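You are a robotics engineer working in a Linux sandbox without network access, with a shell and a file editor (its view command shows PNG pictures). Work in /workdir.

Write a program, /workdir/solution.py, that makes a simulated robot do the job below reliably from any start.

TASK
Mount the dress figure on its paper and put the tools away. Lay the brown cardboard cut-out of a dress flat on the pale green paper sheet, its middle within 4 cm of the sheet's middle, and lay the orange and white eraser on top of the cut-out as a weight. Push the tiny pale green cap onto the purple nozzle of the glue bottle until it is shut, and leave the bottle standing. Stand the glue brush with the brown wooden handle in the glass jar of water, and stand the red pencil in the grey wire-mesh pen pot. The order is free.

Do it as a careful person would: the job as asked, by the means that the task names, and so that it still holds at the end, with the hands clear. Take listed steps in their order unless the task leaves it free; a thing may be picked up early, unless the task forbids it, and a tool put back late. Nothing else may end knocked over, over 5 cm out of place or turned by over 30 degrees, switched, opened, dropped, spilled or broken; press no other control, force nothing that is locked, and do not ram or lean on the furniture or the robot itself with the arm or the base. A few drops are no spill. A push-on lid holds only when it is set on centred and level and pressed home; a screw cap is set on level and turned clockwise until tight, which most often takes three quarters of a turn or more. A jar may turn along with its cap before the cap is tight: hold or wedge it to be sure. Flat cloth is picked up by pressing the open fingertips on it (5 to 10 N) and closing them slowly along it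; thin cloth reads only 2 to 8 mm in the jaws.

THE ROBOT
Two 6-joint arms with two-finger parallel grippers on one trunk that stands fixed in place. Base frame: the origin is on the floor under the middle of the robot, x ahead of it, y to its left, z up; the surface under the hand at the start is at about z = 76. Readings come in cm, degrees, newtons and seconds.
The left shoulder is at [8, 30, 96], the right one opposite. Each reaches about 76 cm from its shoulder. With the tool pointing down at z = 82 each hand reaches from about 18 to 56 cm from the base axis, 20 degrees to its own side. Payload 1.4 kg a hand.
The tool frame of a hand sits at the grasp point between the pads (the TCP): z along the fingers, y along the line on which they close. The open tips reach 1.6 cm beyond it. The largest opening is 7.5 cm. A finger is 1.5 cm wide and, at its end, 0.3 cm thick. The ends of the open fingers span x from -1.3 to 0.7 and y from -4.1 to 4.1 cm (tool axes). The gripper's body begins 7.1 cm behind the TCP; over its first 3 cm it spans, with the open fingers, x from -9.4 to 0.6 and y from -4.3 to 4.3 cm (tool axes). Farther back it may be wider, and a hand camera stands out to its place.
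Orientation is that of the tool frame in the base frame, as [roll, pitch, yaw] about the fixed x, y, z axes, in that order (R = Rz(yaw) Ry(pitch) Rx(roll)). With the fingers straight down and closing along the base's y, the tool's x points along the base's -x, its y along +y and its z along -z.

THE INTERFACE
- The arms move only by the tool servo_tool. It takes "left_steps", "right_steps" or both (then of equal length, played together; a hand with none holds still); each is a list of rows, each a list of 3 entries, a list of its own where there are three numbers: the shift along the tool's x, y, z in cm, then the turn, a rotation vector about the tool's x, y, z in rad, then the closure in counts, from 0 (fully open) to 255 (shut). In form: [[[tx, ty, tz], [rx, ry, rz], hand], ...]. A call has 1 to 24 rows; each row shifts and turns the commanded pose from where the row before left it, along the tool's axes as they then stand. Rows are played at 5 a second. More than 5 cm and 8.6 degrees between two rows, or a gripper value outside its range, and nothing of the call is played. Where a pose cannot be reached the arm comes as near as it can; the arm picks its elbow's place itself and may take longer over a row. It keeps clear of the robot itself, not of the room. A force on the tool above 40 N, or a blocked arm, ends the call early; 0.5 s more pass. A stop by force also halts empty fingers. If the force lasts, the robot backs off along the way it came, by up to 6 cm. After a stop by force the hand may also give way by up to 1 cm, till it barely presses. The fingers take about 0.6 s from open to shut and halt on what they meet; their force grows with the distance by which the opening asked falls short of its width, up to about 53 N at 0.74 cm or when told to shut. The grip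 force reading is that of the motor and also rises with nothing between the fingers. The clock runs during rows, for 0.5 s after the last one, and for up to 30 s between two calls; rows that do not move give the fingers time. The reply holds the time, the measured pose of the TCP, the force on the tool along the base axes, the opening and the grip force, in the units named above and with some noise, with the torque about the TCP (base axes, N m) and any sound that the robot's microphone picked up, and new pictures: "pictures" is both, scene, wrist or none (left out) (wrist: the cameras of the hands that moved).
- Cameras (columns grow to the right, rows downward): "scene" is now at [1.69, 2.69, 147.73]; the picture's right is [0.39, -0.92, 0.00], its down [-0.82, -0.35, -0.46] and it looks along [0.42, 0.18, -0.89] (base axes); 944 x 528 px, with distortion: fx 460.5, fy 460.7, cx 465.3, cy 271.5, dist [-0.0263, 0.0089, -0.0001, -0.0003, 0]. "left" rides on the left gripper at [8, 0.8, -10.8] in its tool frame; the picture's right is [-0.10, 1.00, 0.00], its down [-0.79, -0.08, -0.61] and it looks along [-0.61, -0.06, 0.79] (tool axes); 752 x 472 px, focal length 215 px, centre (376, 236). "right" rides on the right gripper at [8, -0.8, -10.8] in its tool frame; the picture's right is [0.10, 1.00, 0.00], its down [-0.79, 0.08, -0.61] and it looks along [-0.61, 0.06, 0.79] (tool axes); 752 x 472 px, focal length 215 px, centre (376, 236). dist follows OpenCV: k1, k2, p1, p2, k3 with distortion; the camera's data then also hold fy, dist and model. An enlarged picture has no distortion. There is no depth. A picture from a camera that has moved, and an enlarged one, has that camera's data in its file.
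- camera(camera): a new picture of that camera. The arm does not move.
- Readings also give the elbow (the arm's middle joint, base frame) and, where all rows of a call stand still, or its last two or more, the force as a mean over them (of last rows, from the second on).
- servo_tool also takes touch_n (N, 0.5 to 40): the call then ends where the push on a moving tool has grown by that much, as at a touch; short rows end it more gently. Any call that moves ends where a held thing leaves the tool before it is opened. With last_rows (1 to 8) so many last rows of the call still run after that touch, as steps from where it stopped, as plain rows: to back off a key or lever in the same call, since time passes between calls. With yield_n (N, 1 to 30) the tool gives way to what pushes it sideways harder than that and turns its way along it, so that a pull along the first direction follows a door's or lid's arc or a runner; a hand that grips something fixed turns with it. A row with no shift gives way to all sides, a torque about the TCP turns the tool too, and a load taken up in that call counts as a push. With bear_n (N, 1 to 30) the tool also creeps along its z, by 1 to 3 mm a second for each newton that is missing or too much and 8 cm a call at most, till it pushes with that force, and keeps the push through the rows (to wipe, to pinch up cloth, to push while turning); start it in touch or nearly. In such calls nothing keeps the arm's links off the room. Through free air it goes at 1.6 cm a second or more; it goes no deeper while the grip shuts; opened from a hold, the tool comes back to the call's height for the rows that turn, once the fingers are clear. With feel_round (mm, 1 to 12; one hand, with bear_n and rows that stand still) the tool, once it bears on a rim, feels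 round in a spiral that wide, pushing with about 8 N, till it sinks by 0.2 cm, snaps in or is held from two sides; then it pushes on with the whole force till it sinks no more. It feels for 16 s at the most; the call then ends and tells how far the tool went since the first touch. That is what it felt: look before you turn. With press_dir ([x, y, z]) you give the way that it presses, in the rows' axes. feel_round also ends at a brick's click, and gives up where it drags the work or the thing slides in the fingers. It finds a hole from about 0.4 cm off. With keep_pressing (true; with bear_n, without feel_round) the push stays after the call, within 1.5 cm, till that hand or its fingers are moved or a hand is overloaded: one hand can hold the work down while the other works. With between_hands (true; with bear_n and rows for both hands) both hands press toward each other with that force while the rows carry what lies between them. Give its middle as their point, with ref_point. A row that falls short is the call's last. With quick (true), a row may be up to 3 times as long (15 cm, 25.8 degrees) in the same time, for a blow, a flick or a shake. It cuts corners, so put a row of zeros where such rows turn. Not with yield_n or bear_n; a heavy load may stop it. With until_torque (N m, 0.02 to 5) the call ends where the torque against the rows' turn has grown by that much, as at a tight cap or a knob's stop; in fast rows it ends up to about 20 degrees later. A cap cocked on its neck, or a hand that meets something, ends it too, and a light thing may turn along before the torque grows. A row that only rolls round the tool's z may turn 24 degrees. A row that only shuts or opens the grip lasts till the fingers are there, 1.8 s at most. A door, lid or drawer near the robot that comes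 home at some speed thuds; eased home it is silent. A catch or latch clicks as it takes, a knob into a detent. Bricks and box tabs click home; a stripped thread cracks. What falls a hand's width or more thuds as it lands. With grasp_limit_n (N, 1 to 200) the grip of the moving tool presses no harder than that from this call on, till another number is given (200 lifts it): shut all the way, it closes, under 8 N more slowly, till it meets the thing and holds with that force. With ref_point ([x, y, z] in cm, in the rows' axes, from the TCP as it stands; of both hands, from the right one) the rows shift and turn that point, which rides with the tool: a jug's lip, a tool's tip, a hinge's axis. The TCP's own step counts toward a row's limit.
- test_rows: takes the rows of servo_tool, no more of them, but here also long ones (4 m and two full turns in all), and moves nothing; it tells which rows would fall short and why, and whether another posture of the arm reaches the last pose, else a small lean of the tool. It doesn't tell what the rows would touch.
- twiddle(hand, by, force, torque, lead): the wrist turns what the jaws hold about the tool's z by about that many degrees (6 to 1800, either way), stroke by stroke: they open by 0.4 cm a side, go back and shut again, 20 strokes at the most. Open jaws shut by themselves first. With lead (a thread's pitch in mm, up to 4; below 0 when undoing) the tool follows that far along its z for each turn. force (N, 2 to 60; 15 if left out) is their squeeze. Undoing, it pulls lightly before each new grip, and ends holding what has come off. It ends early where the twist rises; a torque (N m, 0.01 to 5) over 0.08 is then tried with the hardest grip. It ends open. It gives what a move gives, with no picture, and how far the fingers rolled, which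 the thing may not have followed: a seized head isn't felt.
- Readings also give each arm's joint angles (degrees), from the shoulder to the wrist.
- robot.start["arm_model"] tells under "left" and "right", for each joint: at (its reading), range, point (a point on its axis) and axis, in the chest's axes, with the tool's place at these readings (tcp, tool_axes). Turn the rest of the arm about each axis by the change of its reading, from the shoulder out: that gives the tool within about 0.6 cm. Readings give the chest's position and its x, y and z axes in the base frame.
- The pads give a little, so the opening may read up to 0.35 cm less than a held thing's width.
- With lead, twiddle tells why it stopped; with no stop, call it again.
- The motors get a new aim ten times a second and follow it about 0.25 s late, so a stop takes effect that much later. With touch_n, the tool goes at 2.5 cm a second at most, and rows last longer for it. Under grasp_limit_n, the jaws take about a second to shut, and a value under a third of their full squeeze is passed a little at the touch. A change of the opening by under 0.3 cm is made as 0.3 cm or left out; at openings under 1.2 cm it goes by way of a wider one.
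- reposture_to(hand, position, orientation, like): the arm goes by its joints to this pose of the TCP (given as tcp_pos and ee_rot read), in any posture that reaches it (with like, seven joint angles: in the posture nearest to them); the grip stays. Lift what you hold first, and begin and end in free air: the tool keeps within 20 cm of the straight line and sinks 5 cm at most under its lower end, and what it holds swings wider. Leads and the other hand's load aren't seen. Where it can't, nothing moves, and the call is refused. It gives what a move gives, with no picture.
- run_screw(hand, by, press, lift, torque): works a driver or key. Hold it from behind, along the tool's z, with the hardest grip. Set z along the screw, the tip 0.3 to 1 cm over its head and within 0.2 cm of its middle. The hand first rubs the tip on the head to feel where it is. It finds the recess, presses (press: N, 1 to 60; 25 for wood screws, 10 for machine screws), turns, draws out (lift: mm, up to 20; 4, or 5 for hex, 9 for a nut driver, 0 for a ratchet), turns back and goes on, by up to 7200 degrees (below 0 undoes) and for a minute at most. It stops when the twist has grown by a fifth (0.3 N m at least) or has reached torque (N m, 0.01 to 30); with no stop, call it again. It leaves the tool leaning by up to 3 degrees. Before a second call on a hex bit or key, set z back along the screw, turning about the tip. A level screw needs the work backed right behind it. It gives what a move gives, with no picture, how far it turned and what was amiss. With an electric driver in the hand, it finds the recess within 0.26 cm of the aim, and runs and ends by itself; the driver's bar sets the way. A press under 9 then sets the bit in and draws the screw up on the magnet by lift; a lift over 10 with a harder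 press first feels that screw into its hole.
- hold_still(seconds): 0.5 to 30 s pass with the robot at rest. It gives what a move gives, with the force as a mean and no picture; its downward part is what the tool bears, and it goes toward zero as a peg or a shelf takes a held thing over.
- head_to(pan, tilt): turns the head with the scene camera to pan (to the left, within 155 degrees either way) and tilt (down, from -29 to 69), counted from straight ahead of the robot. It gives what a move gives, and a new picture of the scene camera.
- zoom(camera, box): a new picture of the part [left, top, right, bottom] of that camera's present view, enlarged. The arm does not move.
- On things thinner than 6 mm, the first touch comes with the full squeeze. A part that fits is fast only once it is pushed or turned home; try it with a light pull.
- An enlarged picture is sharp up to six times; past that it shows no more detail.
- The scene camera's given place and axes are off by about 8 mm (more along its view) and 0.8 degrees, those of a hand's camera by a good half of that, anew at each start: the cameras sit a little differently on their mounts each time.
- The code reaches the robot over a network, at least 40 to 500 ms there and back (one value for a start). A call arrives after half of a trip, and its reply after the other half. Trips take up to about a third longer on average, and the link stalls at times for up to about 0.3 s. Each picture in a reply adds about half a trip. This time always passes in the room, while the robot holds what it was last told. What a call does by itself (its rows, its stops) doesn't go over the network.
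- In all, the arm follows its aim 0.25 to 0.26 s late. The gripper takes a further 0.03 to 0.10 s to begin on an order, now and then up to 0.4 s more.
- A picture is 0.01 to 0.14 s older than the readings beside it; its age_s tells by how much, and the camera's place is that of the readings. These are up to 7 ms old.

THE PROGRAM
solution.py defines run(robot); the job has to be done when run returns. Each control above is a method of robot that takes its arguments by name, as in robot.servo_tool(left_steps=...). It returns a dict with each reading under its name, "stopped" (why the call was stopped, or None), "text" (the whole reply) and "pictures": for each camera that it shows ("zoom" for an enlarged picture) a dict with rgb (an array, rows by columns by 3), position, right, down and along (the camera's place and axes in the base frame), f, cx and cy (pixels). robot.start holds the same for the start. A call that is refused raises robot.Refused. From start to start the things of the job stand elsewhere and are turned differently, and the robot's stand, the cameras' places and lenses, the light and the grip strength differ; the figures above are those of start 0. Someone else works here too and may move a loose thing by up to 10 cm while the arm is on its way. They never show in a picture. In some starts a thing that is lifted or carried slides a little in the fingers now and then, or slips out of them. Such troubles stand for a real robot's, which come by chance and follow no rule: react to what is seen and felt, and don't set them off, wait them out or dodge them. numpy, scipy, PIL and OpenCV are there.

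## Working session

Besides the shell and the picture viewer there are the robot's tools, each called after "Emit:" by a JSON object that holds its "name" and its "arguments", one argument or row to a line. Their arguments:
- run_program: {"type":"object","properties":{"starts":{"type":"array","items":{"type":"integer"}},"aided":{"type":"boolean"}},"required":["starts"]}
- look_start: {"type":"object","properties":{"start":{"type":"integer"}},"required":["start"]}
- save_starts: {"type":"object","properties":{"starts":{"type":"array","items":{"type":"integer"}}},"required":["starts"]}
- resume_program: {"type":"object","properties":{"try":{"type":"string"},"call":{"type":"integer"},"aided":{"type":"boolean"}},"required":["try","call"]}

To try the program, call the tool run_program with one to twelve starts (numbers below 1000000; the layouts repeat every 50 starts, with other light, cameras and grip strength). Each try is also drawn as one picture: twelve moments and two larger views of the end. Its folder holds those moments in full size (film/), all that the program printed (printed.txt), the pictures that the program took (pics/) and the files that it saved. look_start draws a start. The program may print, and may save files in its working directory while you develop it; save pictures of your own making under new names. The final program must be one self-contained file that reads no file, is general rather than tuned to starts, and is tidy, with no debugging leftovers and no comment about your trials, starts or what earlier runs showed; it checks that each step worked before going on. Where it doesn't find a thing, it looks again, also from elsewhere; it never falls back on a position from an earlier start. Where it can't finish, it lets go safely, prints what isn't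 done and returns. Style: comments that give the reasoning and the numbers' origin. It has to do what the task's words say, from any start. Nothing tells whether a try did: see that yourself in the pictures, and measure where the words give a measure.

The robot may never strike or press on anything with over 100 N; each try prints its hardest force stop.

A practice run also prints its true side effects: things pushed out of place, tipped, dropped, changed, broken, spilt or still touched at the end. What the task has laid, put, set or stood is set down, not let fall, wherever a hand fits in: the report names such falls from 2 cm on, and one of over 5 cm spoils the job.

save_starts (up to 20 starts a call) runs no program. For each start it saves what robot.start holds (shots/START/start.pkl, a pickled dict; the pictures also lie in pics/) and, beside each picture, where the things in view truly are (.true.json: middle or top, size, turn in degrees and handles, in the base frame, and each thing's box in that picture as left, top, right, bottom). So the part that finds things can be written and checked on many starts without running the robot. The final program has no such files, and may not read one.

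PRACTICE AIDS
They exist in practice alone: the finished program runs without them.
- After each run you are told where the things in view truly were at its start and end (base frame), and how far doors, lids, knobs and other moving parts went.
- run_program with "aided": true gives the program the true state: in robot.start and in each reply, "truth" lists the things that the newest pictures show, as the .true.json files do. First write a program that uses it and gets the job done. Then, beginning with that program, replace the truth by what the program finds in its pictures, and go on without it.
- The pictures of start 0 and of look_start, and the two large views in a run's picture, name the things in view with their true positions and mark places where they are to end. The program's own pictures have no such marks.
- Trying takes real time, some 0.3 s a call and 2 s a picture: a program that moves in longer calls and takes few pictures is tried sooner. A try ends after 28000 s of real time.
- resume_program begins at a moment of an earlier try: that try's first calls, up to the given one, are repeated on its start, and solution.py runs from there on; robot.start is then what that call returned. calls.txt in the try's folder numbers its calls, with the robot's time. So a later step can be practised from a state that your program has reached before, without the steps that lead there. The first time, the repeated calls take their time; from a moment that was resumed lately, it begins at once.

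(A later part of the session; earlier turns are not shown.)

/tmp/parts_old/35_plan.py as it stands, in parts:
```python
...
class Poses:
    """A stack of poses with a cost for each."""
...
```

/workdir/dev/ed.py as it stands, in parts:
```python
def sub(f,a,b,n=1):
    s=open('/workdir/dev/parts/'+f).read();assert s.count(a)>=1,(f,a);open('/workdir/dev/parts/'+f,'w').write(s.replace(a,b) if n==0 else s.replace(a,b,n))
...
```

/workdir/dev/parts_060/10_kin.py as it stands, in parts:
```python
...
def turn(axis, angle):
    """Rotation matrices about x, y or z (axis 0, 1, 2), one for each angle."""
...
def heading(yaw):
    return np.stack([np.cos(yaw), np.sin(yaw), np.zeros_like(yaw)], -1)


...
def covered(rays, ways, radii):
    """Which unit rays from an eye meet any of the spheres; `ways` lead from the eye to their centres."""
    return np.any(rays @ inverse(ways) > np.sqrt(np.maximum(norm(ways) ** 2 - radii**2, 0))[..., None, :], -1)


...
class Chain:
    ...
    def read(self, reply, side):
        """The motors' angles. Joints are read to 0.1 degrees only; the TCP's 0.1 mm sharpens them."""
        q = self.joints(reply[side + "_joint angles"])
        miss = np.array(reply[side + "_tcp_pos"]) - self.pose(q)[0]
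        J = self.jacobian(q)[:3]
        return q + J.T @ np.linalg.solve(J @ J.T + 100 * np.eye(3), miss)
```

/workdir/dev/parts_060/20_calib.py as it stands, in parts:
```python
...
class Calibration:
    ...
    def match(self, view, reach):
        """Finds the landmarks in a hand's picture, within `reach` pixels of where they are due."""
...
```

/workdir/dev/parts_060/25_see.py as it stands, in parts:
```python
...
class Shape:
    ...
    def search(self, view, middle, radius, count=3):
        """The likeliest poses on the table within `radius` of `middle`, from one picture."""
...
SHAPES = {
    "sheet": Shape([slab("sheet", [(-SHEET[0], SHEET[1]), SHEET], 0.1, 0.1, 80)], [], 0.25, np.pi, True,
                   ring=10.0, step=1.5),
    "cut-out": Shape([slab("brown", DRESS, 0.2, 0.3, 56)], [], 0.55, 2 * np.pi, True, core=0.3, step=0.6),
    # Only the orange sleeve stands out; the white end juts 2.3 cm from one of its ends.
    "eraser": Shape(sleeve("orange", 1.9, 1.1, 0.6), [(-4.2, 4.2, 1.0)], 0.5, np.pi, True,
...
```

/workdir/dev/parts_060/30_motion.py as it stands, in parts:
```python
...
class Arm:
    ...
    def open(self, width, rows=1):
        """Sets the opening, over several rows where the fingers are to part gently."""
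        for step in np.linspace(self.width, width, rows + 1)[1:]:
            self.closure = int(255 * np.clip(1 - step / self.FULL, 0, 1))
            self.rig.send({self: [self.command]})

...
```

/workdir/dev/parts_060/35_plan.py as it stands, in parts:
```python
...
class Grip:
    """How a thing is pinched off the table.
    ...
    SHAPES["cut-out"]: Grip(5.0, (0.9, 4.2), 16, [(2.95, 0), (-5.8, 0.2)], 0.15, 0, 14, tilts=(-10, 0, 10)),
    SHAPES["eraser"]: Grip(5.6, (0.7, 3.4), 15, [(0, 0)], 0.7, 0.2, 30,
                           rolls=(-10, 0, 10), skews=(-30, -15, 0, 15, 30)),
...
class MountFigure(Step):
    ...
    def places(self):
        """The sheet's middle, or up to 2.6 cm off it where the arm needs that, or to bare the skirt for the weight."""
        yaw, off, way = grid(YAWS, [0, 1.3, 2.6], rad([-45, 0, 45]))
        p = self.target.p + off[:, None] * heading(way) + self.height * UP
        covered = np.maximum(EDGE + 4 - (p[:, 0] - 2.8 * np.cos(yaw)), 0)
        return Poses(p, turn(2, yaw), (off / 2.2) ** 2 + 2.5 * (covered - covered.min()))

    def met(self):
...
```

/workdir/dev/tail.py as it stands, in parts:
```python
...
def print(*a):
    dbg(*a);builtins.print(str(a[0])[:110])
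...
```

View /workdir/dev/m551.png

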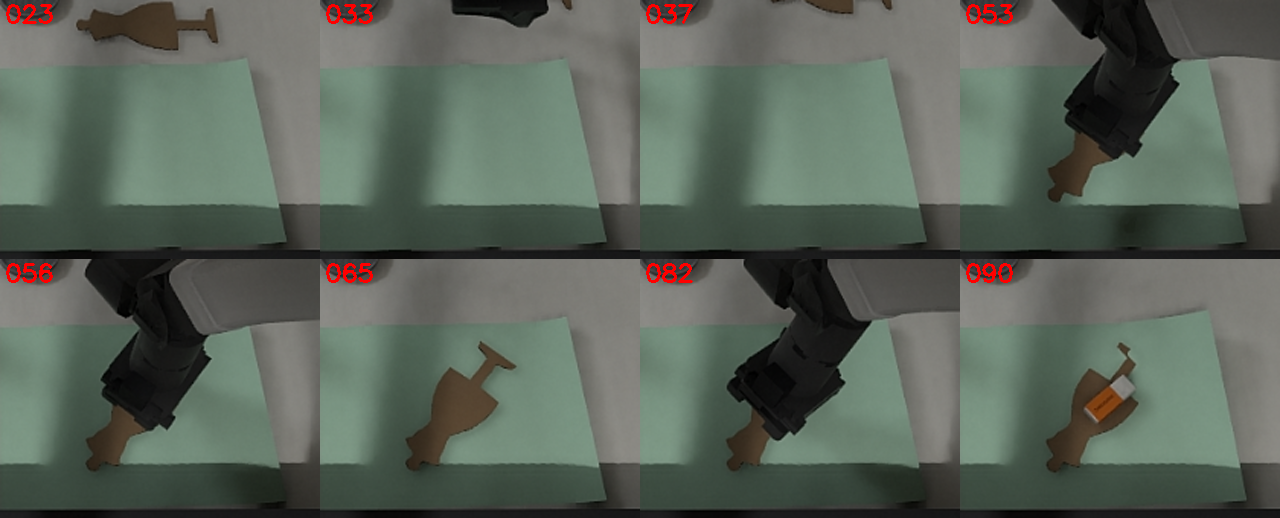

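```bash
cd /workdir; cat > /tmp/e.py <<'E'
exec(open('/workdir/dev/ed.py').read())
sub('35_plan.py','''or to bare the skirt for the weight."""
''','''or to bare the skirt for the weight.

        Best crosswise: a sheet curls toward its ends, and may ruck up over a card that bridges the curl.
        """
''')
sub('35_plan.py','''        return Poses(p, turn(2, yaw), (off / 2.2) ** 2 + 2.5 * (covered - covered.min()))
''','''        lengthwise = (heading(yaw) @ self.target.R[:, 0]) ** 2
        return Poses(p, turn(2, yaw), (off / 2.2) ** 2 + 2.5 * (covered - covered.min() + lengthwise))
''')
sub('35_plan.py','''    SHAPES["eraser"]: Grip(5.6, (0.7, 3.4), 15, [(0, 0)], 0.7, 0.2, 30,''','''    # The tips stay above its underside, so that they do not bear on the card when they part.
    SHAPES["eraser"]: Grip(5.6, (0.7, 3.4), 15, [(0, 0)], 0.7, 0.3, 30,''')
E
python3 /tmp/e.py; (timeout 500 python3 dev/t_plan.py $(seq 0 2 49) > /tmp/p0 2>&1 & timeout 500 python3 dev/t_plan.py $(seq 1 2 49) > /tmp/p1 2>&1; wait); cat /tmp/p0 /tmp/p1 | sort -n | python3 -c "
import sys,re
for l in sys.stdin:
    if not l[0].isdigit(): print(l[:200].rstrip());continue
    p=[x for x in l.split(' | ') if re.search('Mount|SetAs|RAKE|NONE|undone|NOWAY|Weigh',x)]
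    print(l.split()[0],' | '.join(re.sub(r'^\d+ ','',x)[:34] for x in p if not re.match(r'(\d+ )?at',x)).replace('cut-out','').replace('eraser',''))
"
```

```text
0 Mount  r 0.3 t0>0 | RAKE  b3.2 l [-7.  6.] t55>4 | Weigh  l 2.8 t31>31
cut-out 25 high 0.0 gap [1.   1.38 1.38 1.61 1.99 2.72 2.89 3.12] low [79.85 79.85 79.85 79.85 79.85 79.85 79.85 79.85]
cut-out 25 high 0.16 gap [0.38 0.6  1.   1.   1.93 2.04 2.08 2.08] low [77.91 77.92 79.85 79.85 79.85 79.85 79.85 79.85]
eraser 25 high 0.32 gap [0.34 0.72 0.84 1.14 1.21 1.24 2.38 2.44] low [77.45 77.45 79.36 79.61 79.61 79.76 79.82 79.88]
eraser 25 high 0.36 gap [0.56 0.88 0.99 1.84 2.05 2.24 2.66 2.77] low [78.9  78.94 79.04 79.09 79.28 79.37 79.48 79.56]
1 Mount  r 0.2 t0>0 | Weigh  l 3.1 t14>14
2 Mount  r 1.4 t0>0 | Weigh  r 1.7 t30>30
3 Mount  r 1.5 t10>10 | Weigh  r 1.3 t10>10 | SetAs brush l 1.8 t20>20
4 Mount  r 1.2 t0>0 | Weigh  r 1.9 t14>14 | SetAs brush l 2.4 t20>20
5 Mount  r 0.3 t0>0 | Weigh  r 1.3 t20>20 | SetAs pencil l 0.4 t10>10
6 Mount  r 0.7 t0>0 | RAKE  b2.8 r [-6. -7.] t35>3 | Weigh  r 0.9 t20>20
7 Mount  r 0.0 t0>0 | RAKE  b4.1 r [-3. -6.] t35>2 | Weigh  r 2.0 t10>10
8 RAKE  b5.0 r [-8.  5.] t20> | Mount  r 0.3 t0>0 | Weigh  r 3.2 t41>41
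9 Mount  r 1.4 t0>0 | Weigh  r 1.1 t10>10
10 Mount  r 1.2 t0>0 | Weigh  r 0.8 t0>0
11 Mount  r 0.0 t0>0 | Weigh  l 2.0 t20>20
12 Mount  r 0.0 t0>0 | Weigh  r 1.4 t14>14
13 Mount  r 0.5 t10>10 | Weigh  r 1.6 t30>30
14 Mount  r 0.3 t0>0 | Weigh  r 2.2 t40>40
15 Mount  r 0.0 t0>0 | Weigh  r 2.7 t14>14 | SetAs brush l 0.5 t0>0
16 Mount  r 1.1 t0>0 | Weigh  r 0.1 t10>10 | SetAs brush l 3.1 t20>20
17 Mount  r 1.5 t10>10 | Weigh  r 0.6 t10>10
18 Mount  r 0.0 t0>0 | RAKE  b2.3 r [ 5. -4.] t45>4 | Weigh  r 5.3 t41>41 | SetAs brush l 0.3 t0>0
19 Mount  r 0.0 t0>0 | RAKE  b2.3 r [-9. -3.] t55>4 | Weigh  r 3.8 t41>41
20 Mount  r 0.0 t0>0 | Weigh  r 0.5 t10>10
21 Mount  r 0.2 t0>0 | Weigh  r 0.8 t20>20
22 Mount  r 0.0 t0>0 | Weigh  r 4.4 t41>41
23 Mount  r 0.0 t0>0 | Weigh  r 2.4 t40>40 | SetAs pencil l 0.4 t10>10
24 Mount  r 0.0 t0>0 | Weigh  r 1.4 t30>30
25 Mount  r 0.5 t0>0 | Weigh  r 0.5 t20>20
26 Mount  r 0.2 t0>0 | Weigh  r 1.0 t10>10
27 SetAs  r 4.3 t0>0 | Mount  r 3.8 t10>10 | Weigh  r 3.5 t20>20 | SetAs brush l 0.3 t0>0
28 Mount  r 0.0 t0>0 | Weigh  r 4.5 t31>31
29 SetAs  r 9.7 t0>0 | Mount  r 9.0 t10>10 | Weigh  r 5.4 t20>20
30 Mount  r 0.3 t0>0 | Weigh  r 1.3 t30>30 | SetAs brush l 0.4 t10>10
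31 Mount  r 0.2 t0>0 | Weigh  r 1.7 t30>30
32 Mount  r 0.0 t0>0 | Weigh  r 1.9 t30>30
33 Mount  r 1.9 t10>10 | RAKE  b2.2 r [ 2. -9.] t55>4 | Weigh  r 2.4 t40>40
34 Mount  r 0.3 t0>0 | RAKE  b2.6 r [-9. -2.] t45>4 | Weigh  r 1.3 t14>14
35 Mount  r 0.0 t0>0 | Weigh  r 1.3 t20>20
36 Mount  r 1.0 t0>0 | Weigh  r 1.0 t10>10
37 Mount  r 0.6 t0>0 | Weigh  r 1.5 t20>20
38 Mount  r 0.3 t0>0 | RAKE  b2.4 r [-9. -3.] t55>4 | Weigh  r 2.8 t31>31
39 Mount  r 0.0 t0>0 | Weigh  l 0.0 t0>0
40 Mount  r 0.4 t0>0 | Weigh  r 2.6 t22>22
41 Mount  r 1.5 t10>10 | Weigh  r 0.1 t0>0
42 Mount  r 1.6 t10>10 | RAKE  b2.9 r [-7. -5.] t63>4 | Weigh  r 3.8 t41>41
43 Mount  r 0.5 t10>10 | Weigh  r 2.8 t40>40
44 Mount  r 0.2 t0>0 | Weigh  r 2.4 t22>22
45 Mount  r 1.4 t0>0 | Weigh  r 1.6 t30>30
46 Mount  r 0.2 t0>0 | Weigh  r 1.4 t14>14
47 Mount  r 0.0 t0>0 | Weigh  r 0.6 t10>10
48 Mount  r 0.0 t0>0 | Weigh  r 4.5 t22>22 | SetAs pencil l 0.6 t10>10
49 Mount  r 0.7 t0>0 | Weigh  r 3.6 t41>41
```

```bash
cd /workdir; python3 dev/t_plan.py 27 29 | head -2 | cut -c1-700; cp dev/parts/35_plan.py /tmp/new35.py; cp dev/parts_060/35_plan.py dev/parts/; python3 dev/t_plan.py 27 29 | head -2 | cut -c1-700; cp /tmp/new35.py dev/parts/35_plan.py
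```

```text
27 SetAs cut-out r 4.3 t0>0 | at[38.  0.] gap2.3 low79.8 via [[33.0, -39.0, 92.0], [39.0, -3.0, 92.0], [39.0, -3.0, 82.0]] | Mount cut-out r 3.8 t10>10 | at[ 16.9 -25.4] gap1.0 low77.9 via [[35.0, 5.0, 87.0], [33.0, -27.0, 95.0], [33.0, -27.0, 95.0], [28.0, -27.0, 80.0], [23.0, -27.0, 80.0]] | Weigh eraser r 3.5 t20>20 | at[ 19.6 -26.4] gap1.1 low77.4 via [[33.0, -46.0, 88.0], [25.0, -26.0, 90.0], [20.0, -26.0, 80.0]] | CapBo cap r 1.1 t0>0 | Stand pencil r 1.3 t20>52 | SetAs brush l 0.3 t0>0 | Stand brush r 0.3 t20>52 16s
29 SetAs cut-out r 9.7 t0>0 | at[ 54. -24.] gap1.3 low77.3 via [[29.0, -45.0, 89.0], [51.0, -27.0, 92.0], [55.0, -27.0, 82.0]] | Mount cut-out r 9.0 t10>10 | at[ 14.7 -21.8] gap0.6 low77.9 via [[47.0, -20.0, 92.0], [25.0, -20.0, 95.0], [25.0, -20.0, 80.0], [20.0, -20.0, 80.0]] | Weigh eraser r 5.4 t20>20 | at[ 17.3 -20.9] gap0.3 low77.5 via [[37.0, -47.0, 93.0], [40.0, -8.0, 114.0], [18.0, -21.0, 80.0]] | CapBo cap r 0.0 t0>0 | Stand pencil r 0.5 t0>72 | Stand brush r 0.5 t30>52 22s
27 SetAs cut-out r 3.1 t0>0 | at[38.  0.] gap2.3 low79.8 via [[33.0, -39.0, 92.0], [39.0, -3.0, 92.0], [39.0, -3.0, 82.0]] | Mount cut-out r 2.6 t10>10 | at[ 16.9 -25.4] gap1.0 low77.9 via [[32.0, 2.0, 92.0], [29.0, -2.0, 97.0], [28.0, -23.0, 95.0], [28.0, -23.0, 80.0], [23.0, -23.0, 80.0]] | Weigh eraser r 2.8 t20>20 | at[ 19.6 -24.4] gap1.7 low77.5 via [[28.0, -43.0, 87.0], [25.0, -24.0, 85.0], [20.0, -24.0, 80.0]] | CapBo cap r 1.1 t0>0 | Stand pencil r 1.3 t20>52 | SetAs brush l 0.3 t0>0 | Stand brush r 0.3 t20>52 15s
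29 SetAs cut-out r 7.7 t0>0 | at[ 54. -24.] gap1.3 low77.3 via [[29.0, -45.0, 89.0], [51.0, -27.0, 92.0], [55.0, -27.0, 82.0]] | Mount cut-out r 7.0 t10>10 | at[ 14.7 -21.8] gap0.6 low77.9 via [[47.0, -20.0, 92.0], [25.0, -20.0, 95.0], [25.0, -20.0, 80.0], [20.0, -20.0, 80.0]] | Weigh eraser r 5.5 t20>20 | at[ 17.3 -20.9] gap0.3 low77.4 via [[37.0, -47.0, 92.0], [40.0, -8.0, 114.0], [18.0, -21.0, 80.0]] | CapBo cap r 0.0 t0>0 | Stand pencil r 0.5 t0>72 | Stand brush r 0.5 t30>52 22sException ignored on flushing sys.stdout:
BrokenPipeError: [Errno 32] Broken pipe
Exception ignored on flushing sys.stdout:
BrokenPipeError: [Errno 32] Broken pipe
```

```bash
cd /workdir; cat > /tmp/e.py <<'E'
exec(open('/workdir/dev/ed.py').read())
sub('35_plan.py','''        lengthwise = (heading(yaw) @ self.target.R[:, 0]) ** 2
''','''        lengthwise = 0 if self.sheltered else (heading(yaw) @ self.target.R[:, 0]) ** 2
''')
sub('35_plan.py','''        Best crosswise: a sheet curls toward its ends, and may ruck up over a card that bridges the curl.
''','''        Crosswise where there is room: a sheet curls toward its ends, and may ruck up over a card that lies there.
''')
E
python3 /tmp/e.py; cat dev/parts/*.py > solution.py; awk 'length>120{print FILENAME": "FNR}' solution.py; python3 dev/t_plan.py 27 2 2>&1 | cut -c1-150 | head -2; cp solution.py dev/final_064.py; cp -r dev/parts dev/parts_064
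```

```text
27 SetAs cut-out r 3.1 t0>0 | at[38.  0.] gap2.3 low79.8 via [[33.0, -39.0, 92.0], [39.0, -3.0, 92.0], [39.0, -3.0, 82.0]] | Mount cut-out r 2.6 t10>1
2 Mount cut-out r 1.4 t0>0 | at[25.3 -6.9] gap1.0 low79.9 via [[33.0, -7.0, 82.0], [28.0, -7.0, 82.0]] | Weigh eraser r 1.7 t30>30 | at[24.4 -6.9] gap
```

Emit:
{"name": "run_program", "arguments": {
  "starts": [559,560,561,562,563,564,565,566,567,568]
}}

```text
start 559: the program ran to its end; ended at 387 s after 185 calls; force stops 0; side effects: none; picture: runs/064_start559/film.png
truly, at the start (base frame, cm): cardboard dress cut-out middle [42.3, -10.6, 76.2], turned -7.0 degrees; green paper sheet middle [24.0, -12.0, 76.2], its own corners [[13.1, 2.6, 76.1], [13.9, -27.0, 77.0], [34.9, -26.3, 77.4], [34.1, 3.1, 76.1]], 100% lying open; eraser middle [52.7, -15.1, 76.6], turned 5.0 degrees; glue bottle middle [38.8, 7.3, 82.4], turned -106.0 degrees; glue brush middle [23.6, 21.4, 76.6], turned 95.0 degrees; brush water jar middle [56.2, 1.9, 80.4], turned 90.0 degrees; pencil middle [39.0, 31.3, 76.4], turned 92.0 degrees; pen pot middle [46.1, 19.3, 80.9], turned -7.0 degrees; masking tape roll middle [55.0, 35.0, 76.9], turned -90.0 degrees; glue bottle cap middle [28.0, 10.0, 77.1], turned -90.0 degrees; rolled paper rose middle [47.0, -53.5, 76.6], turned -90.0 degrees; rolled paper rose middle [53.5, -52.5, 76.6], turned -90.0 degrees; photo frame middle [67.6, 26.6, 76.5], turned -90.0 degrees; rolled paper rose middle [51.5, -57.5, 76.6], turned -90.0 degrees; wooden star middle [61.0, -52.2, 76.2], turned -80.0 degrees; lake photo middle [46.5, 61.5, 76.1], its own corners [[41.3, 64.1, 76.0], [42.1, 57.7, 76.0], [51.7, 58.9, 76.0], [50.9, 65.3, 76.0]], 100% lying open
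truly, at the end (base frame, cm): cardboard dress cut-out middle [25.8, -12.3, 76.2], turned 110.0 degrees; green paper sheet middle [24.0, -12.0, 76.1], its own corners [[13.1, 2.6, 76.1], [13.9, -27.0, 77.0], [34.9, -26.3, 77.4], [34.1, 3.1, 76.1]], 100% lying open; eraser middle [26.8, -11.3, 76.9], turned 59.0 degrees; glue bottle middle [38.7, 7.3, 82.4], turned -106.0 degrees; glue brush middle [56.4, -0.1, 84.3], turned 102.0 degrees; brush water jar middle [56.2, 1.9, 80.4], turned 90.0 degrees; pencil middle [46.4, 17.7, 83.6], turned -74.0 degrees; pen pot middle [46.1, 19.3, 80.9], turned -7.0 degrees; cardboard base middle [24.9, 59.8, 76.5], turned 0.0 degrees; lake photo middle [46.5, 61.5, 76.1], its own corners [[41.3, 64.1, 76.0], [42.1, 57.7, 76.0], [51.7, 58.9, 76.0], [50.9, 65.3, 76.0]], 100% lying open; rolled paper rose middle [47.0, -53.5, 76.6], turned -90.0 degrees; poppies photo middle [47.5, 71.0, 76.2], its own corners [[43.2, 74.9, 76.0], [42.2, 68.6, 76.0], [51.8, 67.1, 76.0], [52.8, 73.4, 76.0]], 100% lying open; rolled paper rose middle [51.5, -57.5, 76.6], turned -90.0 degrees
truly, parts that move: glue gun switch slides from 0 (shut) to 7 (open) mm: 0 at the start, 0 to 0 on the way, 0 at the end; printer power key slides from 0 (shut) to 2 (open) mm: -0 at the start, -0 to -0 on the way, -0 at the end; printer print key slides from 0 (shut) to 2 (open) mm: -0 at the start, -0 to -0 on the way, -0 at the end; glue gun stand turns from 0 (shut) to 95 (open) degrees: 0.2 at the start, 0.2 to 0.2 on the way, 0.2 at the end; glue stick in the gun slides from 0 (shut) to 52 (open) mm: 0 at the start, 0 to 0 on the way, 0 at the end
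Looking again: stopped in row 5 (right hand): the held thing left the tool; the commanded pose is now the measured one
Done: all five steps are checked.

start 560: the program ran to its end; ended at 355 s after 180 calls; force stops 0; side effects: none; picture: runs/064_start560/film.png
truly, at the start (base frame, cm): cardboard dress cut-out middle [40.0, -20.0, 76.2], turned 0.0 degrees; green paper sheet middle [24.0, -17.0, 76.2], its own corners [[13.1, -2.4, 76.1], [13.9, -32.0, 77.0], [34.9, -31.3, 77.4], [34.1, -1.9, 76.1]], 100% lying open; eraser middle [50.6, -19.6, 76.6], turned 9.0 degrees; glue bottle middle [38.3, -6.5, 82.4], turned 143.0 degrees; glue brush middle [40.3, 37.1, 76.6], turned 24.0 degrees; brush water jar middle [55.6, -9.4, 80.4], turned -11.0 degrees; pencil middle [25.5, 15.0, 76.4], turned 148.0 degrees; pen pot middle [46.8, 11.3, 80.9], turned -100.0 degrees; masking tape roll middle [55.0, 30.0, 76.9], turned -90.0 degrees; lake photo middle [46.5, 56.5, 76.1], its own corners [[41.3, 59.1, 76.0], [42.1, 52.7, 76.0], [51.7, 53.9, 76.0], [50.9, 60.3, 76.0]], 100% lying open; glue bottle cap middle [28.0, 5.0, 77.1], turned -90.0 degrees; cardboard strut middle [60.0, 51.0, 76.2], turned -102.0 degrees; cardboard base middle [24.9, 54.8, 76.5], turned 0.0 degrees; photo frame middle [67.6, 21.6, 76.5], turned -90.0 degrees; rolled paper rose middle [47.0, -58.5, 76.6], turned -90.0 degrees; rolled paper rose middle [53.5, -57.5, 76.6], turned -90.0 degrees
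truly, at the end (base frame, cm): cardboard dress cut-out middle [25.2, -17.4, 76.2], turned 89.0 degrees; green paper sheet middle [23.8, -17.0, 76.2], its own corners [[13.0, -2.5, 76.1], [13.7, -32.0, 77.0], [34.7, -31.4, 77.4], [33.9, -1.9, 76.1]], 100% lying open; eraser middle [26.4, -18.0, 76.9], turned -36.0 degrees; glue bottle middle [38.3, -6.5, 82.4], turned 142.0 degrees; glue brush middle [56.6, -11.2, 84.3], turned 121.0 degrees; brush water jar middle [55.6, -9.4, 80.4], turned -11.0 degrees; pencil middle [46.1, 9.7, 83.5], turned 90.0 degrees; pen pot middle [46.8, 11.3, 80.9], turned -100.0 degrees; cardboard base middle [24.9, 54.8, 76.5], turned 0.0 degrees; lake photo middle [46.5, 56.5, 76.1], its own corners [[41.3, 59.1, 76.0], [42.1, 52.7, 76.0], [51.7, 53.9, 76.0], [50.9, 60.3, 76.0]], 100% lying open; rolled paper rose middle [47.0, -58.5, 76.6], turned -90.0 degrees; poppies photo middle [47.5, 66.0, 76.2], its own corners [[43.2, 69.9, 76.0], [42.2, 63.6, 76.0], [51.8, 62.1, 76.0], [52.8, 68.4, 76.0]], 100% lying open; rolled paper rose middle [51.5, -62.5, 76.6], turned -90.0 degrees
truly, parts that move: printer power key slides from 0 (shut) to 2 (open) mm: -0 at the start, -0 to -0 on the way, -0 at the end; printer print key slides from 0 (shut) to 2 (open) mm: -0 at the start, -0 to -0 on the way, -0 at the end; glue gun stand turns from 0 (shut) to 95 (open) degrees: 0.2 at the start, 0.2 to 0.2 on the way, 0.2 at the end; glue stick in the gun slides from 0 (shut) to 52 (open) mm: 0 at the start, 0 to 0 on the way, 0 at the end; glue gun switch slides from 0 (shut) to 7 (open) mm: 0 at the start, 0 to 0 on the way, 0 at the end
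Looking again: the brush is not to be seen from above
Done: all five steps are checked.

start 561: the program ran to its end; ended at 341 s after 159 calls; force stops 0; side effects: none; picture: runs/064_start561/film.png
truly, at the start (base frame, cm): cardboard dress cut-out middle [44.8, -28.8, 76.2], turned 8.0 degrees; green paper sheet middle [29.0, -17.0, 76.2], its own corners [[18.1, -2.4, 76.1], [18.9, -32.0, 77.0], [39.9, -31.3, 77.4], [39.1, -1.9, 76.1]], 100% lying open; eraser middle [45.1, -11.5, 76.6], turned 31.0 degrees; glue bottle middle [46.9, -5.5, 82.4], turned -174.0 degrees; glue brush middle [31.0, 26.9, 76.6], turned 154.0 degrees; brush water jar middle [62.8, -7.3, 80.4], turned -169.0 degrees; pencil middle [52.5, 18.1, 76.4], turned -156.0 degrees; pen pot middle [60.2, 4.5, 80.9], turned -58.0 degrees; masking tape roll middle [60.0, 30.0, 76.9], turned -90.0 degrees; glue bottle cap middle [33.0, 5.0, 77.1], turned -90.0 degrees; cardboard base middle [29.9, 54.8, 76.5], turned 0.0 degrees; lake photo middle [51.5, 56.5, 76.1], its own corners [[46.3, 59.1, 76.0], [47.1, 52.7, 76.0], [56.7, 53.9, 76.0], [55.9, 60.3, 76.0]], 100% lying open; rolled paper rose middle [52.0, -58.5, 76.6], turned -90.0 degrees; cardboard strut middle [65.0, 51.0, 76.2], turned -102.0 degrees; rolled paper rose middle [58.5, -57.5, 76.6], turned -90.0 degrees; photo frame middle [72.6, 21.6, 76.5], turned -90.0 degrees
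truly, at the end (base frame, cm): cardboard dress cut-out middle [28.7, -17.3, 76.2], turned -88.0 degrees; green paper sheet middle [29.0, -17.0, 76.1], its own corners [[18.1, -2.5, 76.1], [18.9, -32.0, 77.0], [39.9, -31.3, 77.4], [39.1, -1.9, 76.1]], 100% lying open; eraser middle [27.0, -19.0, 76.9], turned -133.0 degrees; glue bottle middle [46.9, -5.5, 82.4], turned -174.0 degrees; glue brush middle [64.8, -6.9, 84.3], turned -165.0 degrees; brush water jar middle [62.8, -7.3, 80.4], turned -169.0 degrees; pencil middle [60.2, 3.0, 83.5], turned 88.0 degrees; pen pot middle [60.2, 4.5, 80.9], turned -58.0 degrees; cardboard base middle [29.9, 54.8, 76.5], turned 0.0 degrees; lake photo middle [51.5, 56.5, 76.1], its own corners [[46.3, 59.1, 76.0], [47.1, 52.7, 76.0], [56.7, 53.9, 76.0], [55.9, 60.3, 76.0]], 100% lying open; rolled paper rose middle [52.0, -58.5, 76.6], turned -90.0 degrees; poppies photo middle [52.5, 66.0, 76.2], its own corners [[48.2, 69.9, 76.0], [47.2, 63.6, 76.0], [56.8, 62.1, 76.0], [57.8, 68.4, 76.0]], 100% lying open
truly, parts that move: printer power key slides from 0 (shut) to 2 (open) mm: -0 at the start, -0 to -0 on the way, -0 at the end; printer print key slides from 0 (shut) to 2 (open) mm: -0 at the start, -0 to -0 on the way, -0 at the end; printer lid turns from 0 (shut) to 105 (open) degrees: -0 at the start, -0 to -0 on the way, -0 at the end
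Done: all five steps are checked.

start 562: the program ran to its end; ended at 353 s after 190 calls; force stops 0; side effects: none; picture: runs/064_start562/film.png
truly, at the start (base frame, cm): cardboard dress cut-out middle [52.6, -26.5, 76.2], turned 3.0 degrees; green paper sheet middle [34.0, -17.0, 76.2], its own corners [[23.1, -2.4, 76.1], [23.9, -32.0, 77.0], [44.9, -31.3, 77.4], [44.1, -1.9, 76.1]], 100% lying open; eraser middle [61.9, -21.3, 76.6], turned 126.0 degrees; glue bottle middle [32.2, 7.9, 82.4], turned 126.0 degrees; glue brush middle [54.4, 35.0, 76.6], turned 71.0 degrees; brush water jar middle [56.7, 1.3, 80.4], turned 100.0 degrees; pencil middle [38.4, 22.2, 76.4], turned 46.0 degrees; pen pot middle [69.1, 0.5, 80.9], turned -68.0 degrees; cardboard base middle [34.9, 54.8, 76.5], turned 0.0 degrees; glue bottle cap middle [38.0, 5.0, 77.1], turned -90.0 degrees; masking tape roll middle [65.0, 30.0, 76.9], turned -90.0 degrees; lake photo middle [56.5, 56.5, 76.1], its own corners [[51.3, 59.1, 76.0], [52.1, 52.7, 76.0], [61.7, 53.9, 76.0], [60.9, 60.3, 76.0]], 100% lying open; rolled paper rose middle [57.0, -58.5, 76.6], turned -90.0 degrees; rolled paper rose middle [63.5, -57.5, 76.6], turned -90.0 degrees; cardboard strut middle [70.0, 51.0, 76.2], turned -102.0 degrees; rolled paper rose middle [61.5, -62.5, 76.6], turned -90.0 degrees
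truly, at the end (base frame, cm): cardboard dress cut-out middle [33.5, -17.4, 76.2], turned -88.0 degrees; green paper sheet middle [34.0, -17.0, 76.1], its own corners [[23.0, -2.5, 76.1], [24.0, -32.1, 77.0], [44.9, -31.2, 77.4], [43.9, -1.8, 76.1]], 100% lying open; eraser middle [34.0, -17.6, 76.9], turned 0.0 degrees; glue bottle middle [32.1, 7.8, 82.4], turned 126.0 degrees; glue brush middle [57.4, -0.6, 84.3], turned 111.0 degrees; brush water jar middle [56.7, 1.3, 80.4], turned 100.0 degrees; pencil middle [68.0, 3.2, 84.6], turned 101.0 degrees; pen pot middle [69.1, 0.5, 80.9], turned -68.0 degrees; cardboard base middle [34.9, 54.8, 76.5], turned 0.0 degrees
truly, parts that move: glue gun stand turns from 0 (shut) to 95 (open) degrees: 0.2 at the start, 0.2 to 0.2 on the way, 0.2 at the end; printer print key slides from 0 (shut) to 2 (open) mm: -0 at the start, -0 to -0 on the way, -0 at the end; printer power key slides from 0 (shut) to 2 (open) mm: -0 at the start, -0 to -0 on the way, -0 at the end; printer lid turns from 0 (shut) to 105 (open) degrees: -0 at the start, -0 to -0 on the way, -0 at the end
Looking again: stopped in row 6 (right hand): the held thing left the tool; the commanded pose is now the measured one
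Done: all five steps are checked.

start 563: the program ran to its end; ended at 350 s after 160 calls; force stops 0; side effects: none; picture: runs/064_start563/film.png
truly, at the start (base frame, cm): cardboard dress cut-out middle [52.1, -25.3, 76.2], turned -92.0 degrees; green paper sheet middle [29.0, -12.0, 76.2], its own corners [[18.1, 2.6, 76.1], [18.9, -27.0, 77.0], [39.9, -26.3, 77.4], [39.1, 3.1, 76.1]], 100% lying open; eraser middle [59.9, -5.7, 76.6], turned -130.0 degrees; glue bottle middle [41.4, 11.1, 82.4], turned -81.0 degrees; glue brush middle [45.2, 39.6, 76.6], turned -105.0 degrees; brush water jar middle [48.9, -1.2, 80.4], turned -44.0 degrees; pencil middle [30.3, 19.9, 76.4], turned -124.0 degrees; pen pot middle [52.0, 18.0, 80.9], turned -95.0 degrees; masking tape roll middle [60.0, 35.0, 76.9], turned -90.0 degrees; glue bottle cap middle [33.0, 10.0, 77.1], turned -90.0 degrees; rolled paper rose middle [52.0, -53.5, 76.6], turned -90.0 degrees; rolled paper rose middle [58.5, -52.5, 76.6], turned -90.0 degrees; cardboard base middle [29.9, 59.8, 76.5], turned 0.0 degrees; rolled paper rose middle [56.5, -57.5, 76.6], turned -90.0 degrees; photo frame middle [72.6, 26.6, 76.5], turned -90.0 degrees; lake photo middle [51.5, 61.5, 76.1], its own corners [[46.3, 64.1, 76.0], [47.1, 57.7, 76.0], [56.7, 58.9, 76.0], [55.9, 65.3, 76.0]], 100% lying open
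truly, at the end (base frame, cm): cardboard dress cut-out middle [28.8, -11.9, 76.2], turned -90.0 degrees; green paper sheet middle [29.0, -12.0, 76.1], its own corners [[18.1, 2.6, 76.1], [18.9, -27.0, 77.0], [39.9, -26.3, 77.4], [39.1, 3.1, 76.1]], 100% lying open; eraser middle [28.6, -12.9, 76.9], turned -39.0 degrees; glue bottle middle [41.4, 11.1, 82.4], turned -81.0 degrees; glue brush middle [50.8, 0.0, 84.6], turned -144.0 degrees; brush water jar middle [48.9, -1.2, 80.4], turned -44.0 degrees; pencil middle [51.9, 16.5, 83.5], turned 100.0 degrees; pen pot middle [52.0, 18.0, 80.9], turned -95.0 degrees; cardboard base middle [29.9, 59.8, 76.5], turned 0.0 degrees; lake photo middle [51.5, 61.5, 76.1], its own corners [[46.3, 64.1, 76.0], [47.1, 57.7, 76.0], [56.7, 58.9, 76.0], [55.9, 65.3, 76.0]], 100% lying open; rolled paper rose middle [52.0, -53.5, 76.6], turned -90.0 degrees
truly, parts that move: glue gun switch slides from 0 (shut) to 7 (open) mm: 0 at the start, 0 to 0 on the way, 0 at the end; glue gun stand turns from 0 (shut) to 95 (open) degrees: 0.2 at the start, 0.2 to 0.2 on the way, 0.2 at the end; printer print key slides from 0 (shut) to 2 (open) mm: -0 at the start, -0 to -0 on the way, -0 at the end; printer power key slides from 0 (shut) to 2 (open) mm: -0 at the start, -0 to -0 on the way, -0 at the end
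Looking again: the eraser is not to be seen from above
Done: all five steps are checked.

start 564: the program ran to its end; ended at 352 s after 157 calls; force stops 0; side effects: none; picture: runs/064_start564/film.png
truly, at the start (base frame, cm): cardboard dress cut-out middle [56.6, -26.8, 76.2], turned -51.0 degrees; green paper sheet middle [34.0, -12.0, 76.2], its own corners [[23.1, 2.6, 76.1], [23.9, -27.0, 77.0], [44.9, -26.3, 77.4], [44.1, 3.1, 76.1]], 100% lying open; eraser middle [66.7, -11.0, 76.6], turned 1.0 degrees; glue bottle middle [48.0, -1.1, 82.4], turned -132.0 degrees; glue brush middle [33.4, 29.4, 76.6], turned 158.0 degrees; brush water jar middle [53.3, 8.2, 80.4], turned 119.0 degrees; pencil middle [36.7, 16.2, 76.4], turned 0.0 degrees; pen pot middle [55.4, 20.0, 80.9], turned 63.0 degrees; glue bottle cap middle [38.0, 10.0, 77.1], turned -90.0 degrees; masking tape roll middle [65.0, 35.0, 76.9], turned -90.0 degrees; rolled paper rose middle [57.0, -53.5, 76.6], turned -90.0 degrees; cardboard base middle [34.9, 59.8, 76.5], turned 0.0 degrees; rolled paper rose middle [63.5, -52.5, 76.6], turned -90.0 degrees; rolled paper rose middle [61.5, -57.5, 76.6], turned -90.0 degrees; lake photo middle [56.5, 61.5, 76.1], its own corners [[51.3, 64.1, 76.0], [52.1, 57.7, 76.0], [61.7, 58.9, 76.0], [60.9, 65.3, 76.0]], 100% lying open; photo frame middle [77.6, 26.6, 76.5], turned -90.0 degrees
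truly, at the end (base frame, cm): cardboard dress cut-out middle [33.8, -12.4, 76.2], turned -70.0 degrees; green paper sheet middle [34.0, -12.0, 76.2], its own corners [[23.1, 2.6, 76.1], [23.9, -27.0, 77.0], [44.9, -26.3, 77.4], [44.1, 3.1, 76.1]], 100% lying open; eraser middle [33.7, -13.5, 76.9], turned -49.0 degrees; glue bottle middle [48.0, -1.1, 82.4], turned -132.0 degrees; glue brush middle [55.3, 8.7, 84.3], turned -173.0 degrees; brush water jar middle [53.3, 8.2, 80.4], turned 119.0 degrees; pencil middle [56.1, 18.5, 83.5], turned 131.0 degrees; pen pot middle [55.4, 20.0, 80.9], turned 63.0 degrees; cardboard base middle [34.9, 59.8, 76.5], turned 0.0 degrees
truly, parts that move: glue gun stand turns from 0 (shut) to 95 (open) degrees: 0.2 at the start, 0.2 to 0.2 on the way, 0.2 at the end; printer print key slides from 0 (shut) to 2 (open) mm: -0 at the start, -0 to -0 on the way, -0 at the end
Looking again: the brush is not to be seen from above
Done: all five steps are checked.

start 565: the program ran to its end; ended at 419 s after 188 calls; force stops 0; side effects: none; picture: runs/064_start565/film.png
truly, at the start (base frame, cm): cardboard dress cut-out middle [50.1, -22.0, 76.2], turned 29.0 degrees; green paper sheet middle [29.0, -12.0, 76.2], its own corners [[18.1, 2.6, 76.1], [18.9, -27.0, 77.0], [39.9, -26.3, 77.4], [39.1, 3.1, 76.1]], 100% lying open; eraser middle [58.1, -6.3, 76.6], turned -65.0 degrees; glue bottle middle [43.0, -3.0, 82.4], turned 149.0 degrees; glue brush middle [32.7, 43.8, 76.6], turned -12.0 degrees; brush water jar middle [65.2, -1.9, 80.4], turned -87.0 degrees; pencil middle [49.8, 15.1, 76.4], turned -141.0 degrees; pen pot middle [66.8, 8.9, 80.9], turned 105.0 degrees; masking tape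 roll middle [60.0, 35.0, 76.9], turned -90.0 degrees; glue bottle cap middle [33.0, 10.0, 77.1], turned -90.0 degrees; rolled paper rose middle [52.0, -53.5, 76.6], turned -90.0 degrees; rolled paper rose middle [58.5, -52.5, 76.6], turned -90.0 degrees; cardboard base middle [29.9, 59.8, 76.5], turned 0.0 degrees; rolled paper rose middle [56.5, -57.5, 76.6], turned -90.0 degrees; photo frame middle [72.6, 26.6, 76.5], turned -90.0 degrees; lake photo middle [51.5, 61.5, 76.1], its own corners [[46.3, 64.1, 76.0], [47.1, 57.7, 76.0], [56.7, 58.9, 76.0], [55.9, 65.3, 76.0]], 100% lying open
truly, at the end (base frame, cm): cardboard dress cut-out middle [28.9, -11.4, 76.2], turned -89.0 degrees; green paper sheet middle [29.1, -11.5, 76.1], its own corners [[18.2, 3.0, 76.1], [19.0, -26.6, 77.0], [40.0, -25.9, 77.4], [39.2, 3.6, 76.1]], 100% lying open; eraser middle [28.8, -11.8, 76.9], turned -31.0 degrees; glue bottle middle [43.1, -3.1, 82.4], turned 148.0 degrees; glue brush middle [67.3, -2.2, 84.3], turned 164.0 degrees; brush water jar middle [65.2, -1.9, 80.4], turned -87.0 degrees; pencil middle [67.9, 7.8, 83.6], turned -45.0 degrees; pen pot middle [66.8, 8.9, 80.9], turned 105.0 degrees; cardboard base middle [29.9, 59.8, 76.5], turned 0.0 degrees; lake photo middle [51.5, 61.5, 76.1], its own corners [[46.3, 64.1, 76.0], [47.1, 57.7, 76.0], [56.7, 58.9, 76.0], [55.9, 65.3, 76.0]], 100% lying open; rolled paper rose middle [52.0, -53.5, 76.6], turned -90.0 degrees
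truly, parts that move: glue gun stand turns from 0 (shut) to 95 (open) degrees: 0.2 at the start, 0.2 to 0.2 on the way, 0.2 at the end; printer print key slides from 0 (shut) to 2 (open) mm: -0 at the start, -0 to -0 on the way, -0 at the end; printer power key slides from 0 (shut) to 2 (open) mm: -0 at the start, -0 to -0 on the way, -0 at the end; printer lid turns from 0 (shut) to 105 (open) degrees: -0 at the start, -0 to -0 on the way, -0 at the end; glue stick in the gun slides from 0 (shut) to 52 (open) mm: 0 at the start, 0 to 0 on the way, 0 at the end; glue gun trigger slides from 0 (shut) to 11 (open) mm: -0 at the start, -0 to -0 on the way, -0 at the end
Looking again: the cut-out is not to be seen from above
Done: all five steps are checked.

start 566: the program ran to its end; ended at 439 s after 244 calls; force stops 0; side effects: none; picture: runs/064_start566/film.png
truly, at the start (base frame, cm): cardboard dress cut-out middle [42.4, -20.1, 76.2], turned -7.0 degrees; green paper sheet middle [24.0, -12.0, 76.2], its own corners [[13.1, 2.6, 76.1], [13.9, -27.0, 77.0], [34.9, -26.3, 77.4], [34.1, 3.1, 76.1]], 100% lying open; eraser middle [51.3, -12.9, 76.6], turned -89.0 degrees; glue bottle middle [44.5, -1.6, 82.4], turned 63.0 degrees; glue brush middle [22.9, 20.9, 76.6], turned 42.0 degrees; brush water jar middle [57.9, -0.8, 80.4], turned 125.0 degrees; pencil middle [42.1, 24.5, 76.4], turned -159.0 degrees; pen pot middle [56.9, 11.6, 80.9], turned 44.0 degrees; masking tape roll middle [55.0, 35.0, 76.9], turned -90.0 degrees; glue bottle cap middle [28.0, 10.0, 77.1], turned -90.0 degrees; rolled paper rose middle [47.0, -53.5, 76.6], turned -90.0 degrees; rolled paper rose middle [53.5, -52.5, 76.6], turned -90.0 degrees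; photo frame middle [67.6, 26.6, 76.5], turned -90.0 degrees; rolled paper rose middle [51.5, -57.5, 76.6], turned -90.0 degrees; wooden star middle [61.0, -52.2, 76.2], turned -80.0 degrees; ruler middle [71.5, -35.0, 76.1], turned -91.0 degrees
truly, at the end (base frame, cm): cardboard dress cut-out middle [25.7, -12.2, 76.2], turned 100.0 degrees; green paper sheet middle [24.0, -12.0, 76.1], its own corners [[13.1, 2.6, 76.1], [13.9, -27.0, 77.0], [34.9, -26.3, 77.4], [34.1, 3.1, 76.1]], 100% lying open; eraser middle [27.2, -12.1, 76.9], turned 0.0 degrees; glue bottle middle [44.5, -1.6, 82.4], turned 63.0 degrees; glue brush middle [59.5, -2.0, 84.3], turned 142.0 degrees; brush water jar middle [57.9, -0.8, 80.4], turned 125.0 degrees; pencil middle [57.3, 10.2, 83.4], turned 104.0 degrees; pen pot middle [56.9, 11.6, 80.9], turned 44.0 degrees; cardboard base middle [24.9, 59.8, 76.5], turned 0.0 degrees; lake photo middle [46.5, 61.5, 76.1], its own corners [[41.3, 64.1, 76.0], [42.1, 57.7, 76.0], [51.7, 58.9, 76.0], [50.9, 65.3, 76.0]], 100% lying open; rolled paper rose middle [47.0, -53.5, 76.6], turned -90.0 degrees; poppies photo middle [47.5, 71.0, 76.2], its own corners [[43.2, 74.9, 76.0], [42.2, 68.6, 76.0], [51.8, 67.1, 76.0], [52.8, 73.4, 76.0]], 100% lying open; rolled paper rose middle [51.5, -57.5, 76.6], turned -90.0 degrees
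truly, parts that move: glue gun stand turns from 0 (shut) to 95 (open) degrees: 0.2 at the start, 0.2 to 0.2 on the way, 0.2 at the end; printer power key slides from 0 (shut) to 2 (open) mm: -0 at the start, -0 to -0 on the way, -0 at the end; printer print key slides from 0 (shut) to 2 (open) mm: -0 at the start, -0 to -0 on the way, -0 at the end; glue stick in the gun slides from 0 (shut) to 52 (open) mm: 0 at the start, 0 to 0 on the way, 0 at the end; glue gun trigger slides from 0 (shut) to 11 (open) mm: -0 at the start, -0 to -0 on the way, -0 at the end; printer lid turns from 0 (shut) to 105 (open) degrees: -0 at the start, -0 to -0 on the way, -0 at the end; glue gun switch slides from 0 (shut) to 7 (open) mm: 0 at the start, 0 to 0 on the way, 0 at the end
Looking again: stopped in row 4 (right hand): the held thing left the tool; the commanded pose is now the measured one
Looking again: stopped in row 5 (left hand): the held thing left the tool; the commanded pose is now the measured one
Done: all five steps are checked.

start 567: the program ran to its end; ended at 300 s after 151 calls; force stops 0; side effects: none; picture: runs/064_start567/film.png
truly, at the start (base frame, cm): cardboard dress cut-out middle [47.3, -25.2, 76.2], turned 126.0 degrees; green paper sheet middle [24.0, -12.0, 76.2], its own corners [[13.1, 2.6, 76.1], [13.9, -27.0, 77.0], [34.9, -26.3, 77.4], [34.1, 3.1, 76.1]], 100% lying open; eraser middle [52.5, -13.4, 76.6], turned 37.0 degrees; glue bottle middle [44.0, 7.6, 82.4], turned 173.0 degrees; glue brush middle [25.3, 30.0, 76.6], turned 118.0 degrees; brush water jar middle [42.2, -8.2, 80.4], turned -68.0 degrees; pencil middle [40.6, 21.5, 76.4], turned 22.0 degrees; pen pot middle [56.6, 2.3, 80.9], turned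 -9.0 degrees; masking tape roll middle [55.0, 35.0, 76.9], turned -90.0 degrees; glue bottle cap middle [28.0, 10.0, 77.1], turned -90.0 degrees; rolled paper rose middle [47.0, -53.5, 76.6], turned -90.0 degrees; rolled paper rose middle [53.5, -52.5, 76.6], turned -90.0 degrees; photo frame middle [67.6, 26.6, 76.5], turned -90.0 degrees; rolled paper rose middle [51.5, -57.5, 76.6], turned -90.0 degrees; wooden star middle [61.0, -52.2, 76.2], turned -80.0 degrees; lake photo middle [46.5, 61.5, 76.1], its own corners [[41.3, 64.1, 76.0], [42.1, 57.7, 76.0], [51.7, 58.9, 76.0], [50.9, 65.3, 76.0]], 100% lying open
truly, at the end (base frame, cm): cardboard dress cut-out middle [25.9, -12.1, 76.2], turned 121.0 degrees; green paper sheet middle [23.8, -11.7, 76.1], its own corners [[13.0, 3.0, 76.1], [13.6, -26.6, 77.0], [34.6, -26.1, 77.4], [34.0, 3.4, 76.2]], 100% lying open; eraser middle [26.8, -10.6, 77.0], turned 61.0 degrees; glue bottle middle [44.0, 7.6, 82.4], turned 173.0 degrees; glue brush middle [44.2, -8.9, 84.4], turned 160.0 degrees; brush water jar middle [42.2, -8.2, 80.4], turned -69.0 degrees; pencil middle [56.3, 0.7, 83.6], turned -89.0 degrees; pen pot middle [56.6, 2.3, 80.9], turned -9.0 degrees; cardboard base middle [24.9, 59.8, 76.5], turned 0.0 degrees; lake photo middle [46.5, 61.5, 76.1], its own corners [[41.3, 64.1, 76.0], [42.1, 57.7, 76.0], [51.7, 58.9, 76.0], [50.9, 65.3, 76.0]], 100% lying open; rolled paper rose middle [47.0, -53.5, 76.6], turned -90.0 degrees; poppies photo middle [47.5, 71.0, 76.2], its own corners [[43.2, 74.9, 76.0], [42.2, 68.6, 76.0], [51.8, 67.1, 76.0], [52.8, 73.4, 76.0]], 100% lying open; rolled paper rose middle [51.5, -57.5, 76.6], turned -90.0 degrees
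truly, parts that move: glue gun switch slides from 0 (shut) to 7 (open) mm: 0 at the start, 0 to 0 on the way, 0 at the end; glue gun stand turns from 0 (shut) to 95 (open) degrees: 0.2 at the start, 0.2 to 0.2 on the way, 0.2 at the end; printer power key slides from 0 (shut) to 2 (open) mm: -0 at the start, -0 to -0 on the way, -0 at the end; printer print key slides from 0 (shut) to 2 (open) mm: -0 at the start, -0 to -0 on the way, -0 at the end; glue stick in the gun slides from 0 (shut) to 52 (open) mm: 0 at the start, 0 to 0 on the way, 0 at the end
Looking again: the pencil is not to be seen from above
Done: all five steps are checked.

start 568: the program ran to its end; ended at 458 s after 200 calls; force stops 0; side effects: none; picture: runs/064_start568/film.png
truly, at the start (base frame, cm): cardboard dress cut-out middle [49.8, -27.9, 76.2], turned -136.0 degrees; green paper sheet middle [29.0, -17.0, 76.2], its own corners [[18.1, -2.4, 76.1], [18.9, -32.0, 77.0], [39.9, -31.3, 77.4], [39.1, -1.9, 76.1]], 100% lying open; eraser middle [63.8, -16.1, 76.6], turned 89.0 degrees; glue bottle middle [44.6, -3.3, 82.4], turned 140.0 degrees; glue brush middle [45.8, 22.2, 76.6], turned -1.0 degrees; brush water jar middle [56.1, -13.5, 80.4], turned -117.0 degrees; pencil middle [37.5, 14.1, 76.4], turned 144.0 degrees; pen pot middle [60.9, 1.3, 80.9], turned -30.0 degrees; masking tape roll middle [60.0, 30.0, 76.9], turned -90.0 degrees; glue bottle cap middle [33.0, 5.0, 77.1], turned -90.0 degrees; cardboard base middle [29.9, 54.8, 76.5], turned 0.0 degrees; lake photo middle [51.5, 56.5, 76.1], its own corners [[46.3, 59.1, 76.0], [47.1, 52.7, 76.0], [56.7, 53.9, 76.0], [55.9, 60.3, 76.0]], 100% lying open; rolled paper rose middle [52.0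, -58.5, 76.6], turned -90.0 degrees; cardboard strut middle [65.0, 51.0, 76.2], turned -102.0 degrees; rolled paper rose middle [58.5, -57.5, 76.6], turned -90.0 degrees; photo frame middle [72.6, 21.6, 76.5], turned -90.0 degrees
truly, at the end (base frame, cm): cardboard dress cut-out middle [28.7, -17.0, 76.2], turned -89.0 degrees; green paper sheet middle [29.0, -17.0, 76.1], its own corners [[18.1, -2.4, 76.1], [18.9, -32.0, 77.0], [39.9, -31.3, 77.4], [39.1, -1.9, 76.1]], 100% lying open; eraser middle [27.2, -16.0, 77.0], turned 114.0 degrees; glue bottle middle [44.6, -3.3, 82.4], turned 140.0 degrees; glue brush middle [57.8, -12.3, 84.3], turned -143.0 degrees; brush water jar middle [56.1, -13.5, 80.4], turned -117.0 degrees; pencil middle [61.6, -0.1, 83.5], turned 128.0 degrees; pen pot middle [60.9, 1.3, 80.9], turned -30.0 degrees; cardboard base middle [29.9, 54.8, 76.5], turned 0.0 degrees; rolled paper rose middle [52.0, -58.5, 76.6], turned -90.0 degrees; lake photo middle [51.5, 56.5, 76.1], its own corners [[46.3, 59.1, 76.0], [47.1, 52.7, 76.0], [56.7, 53.9, 76.0], [55.9, 60.3, 76.0]], 100% lying open
truly, parts that move: printer power key slides from 0 (shut) to 2 (open) mm: -0 at the start, -0 to -0 on the way, -0 at the end; glue gun stand turns from 0 (shut) to 95 (open) degrees: 0.2 at the start, 0.2 to 0.2 on the way, 0.2 at the end; glue gun trigger slides from 0 (shut) to 11 (open) mm: -0 at the start, -0 to -0 on the way, -0 at the end; printer print key slides from 0 (shut) to 2 (open) mm: -0 at the start, -0 to -0 on the way, -0 at the end; printer lid turns from 0 (shut) to 105 (open) degrees: -0 at the start, -0 to -0 on the way, -0 at the end
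Done: all five steps are checked.
```

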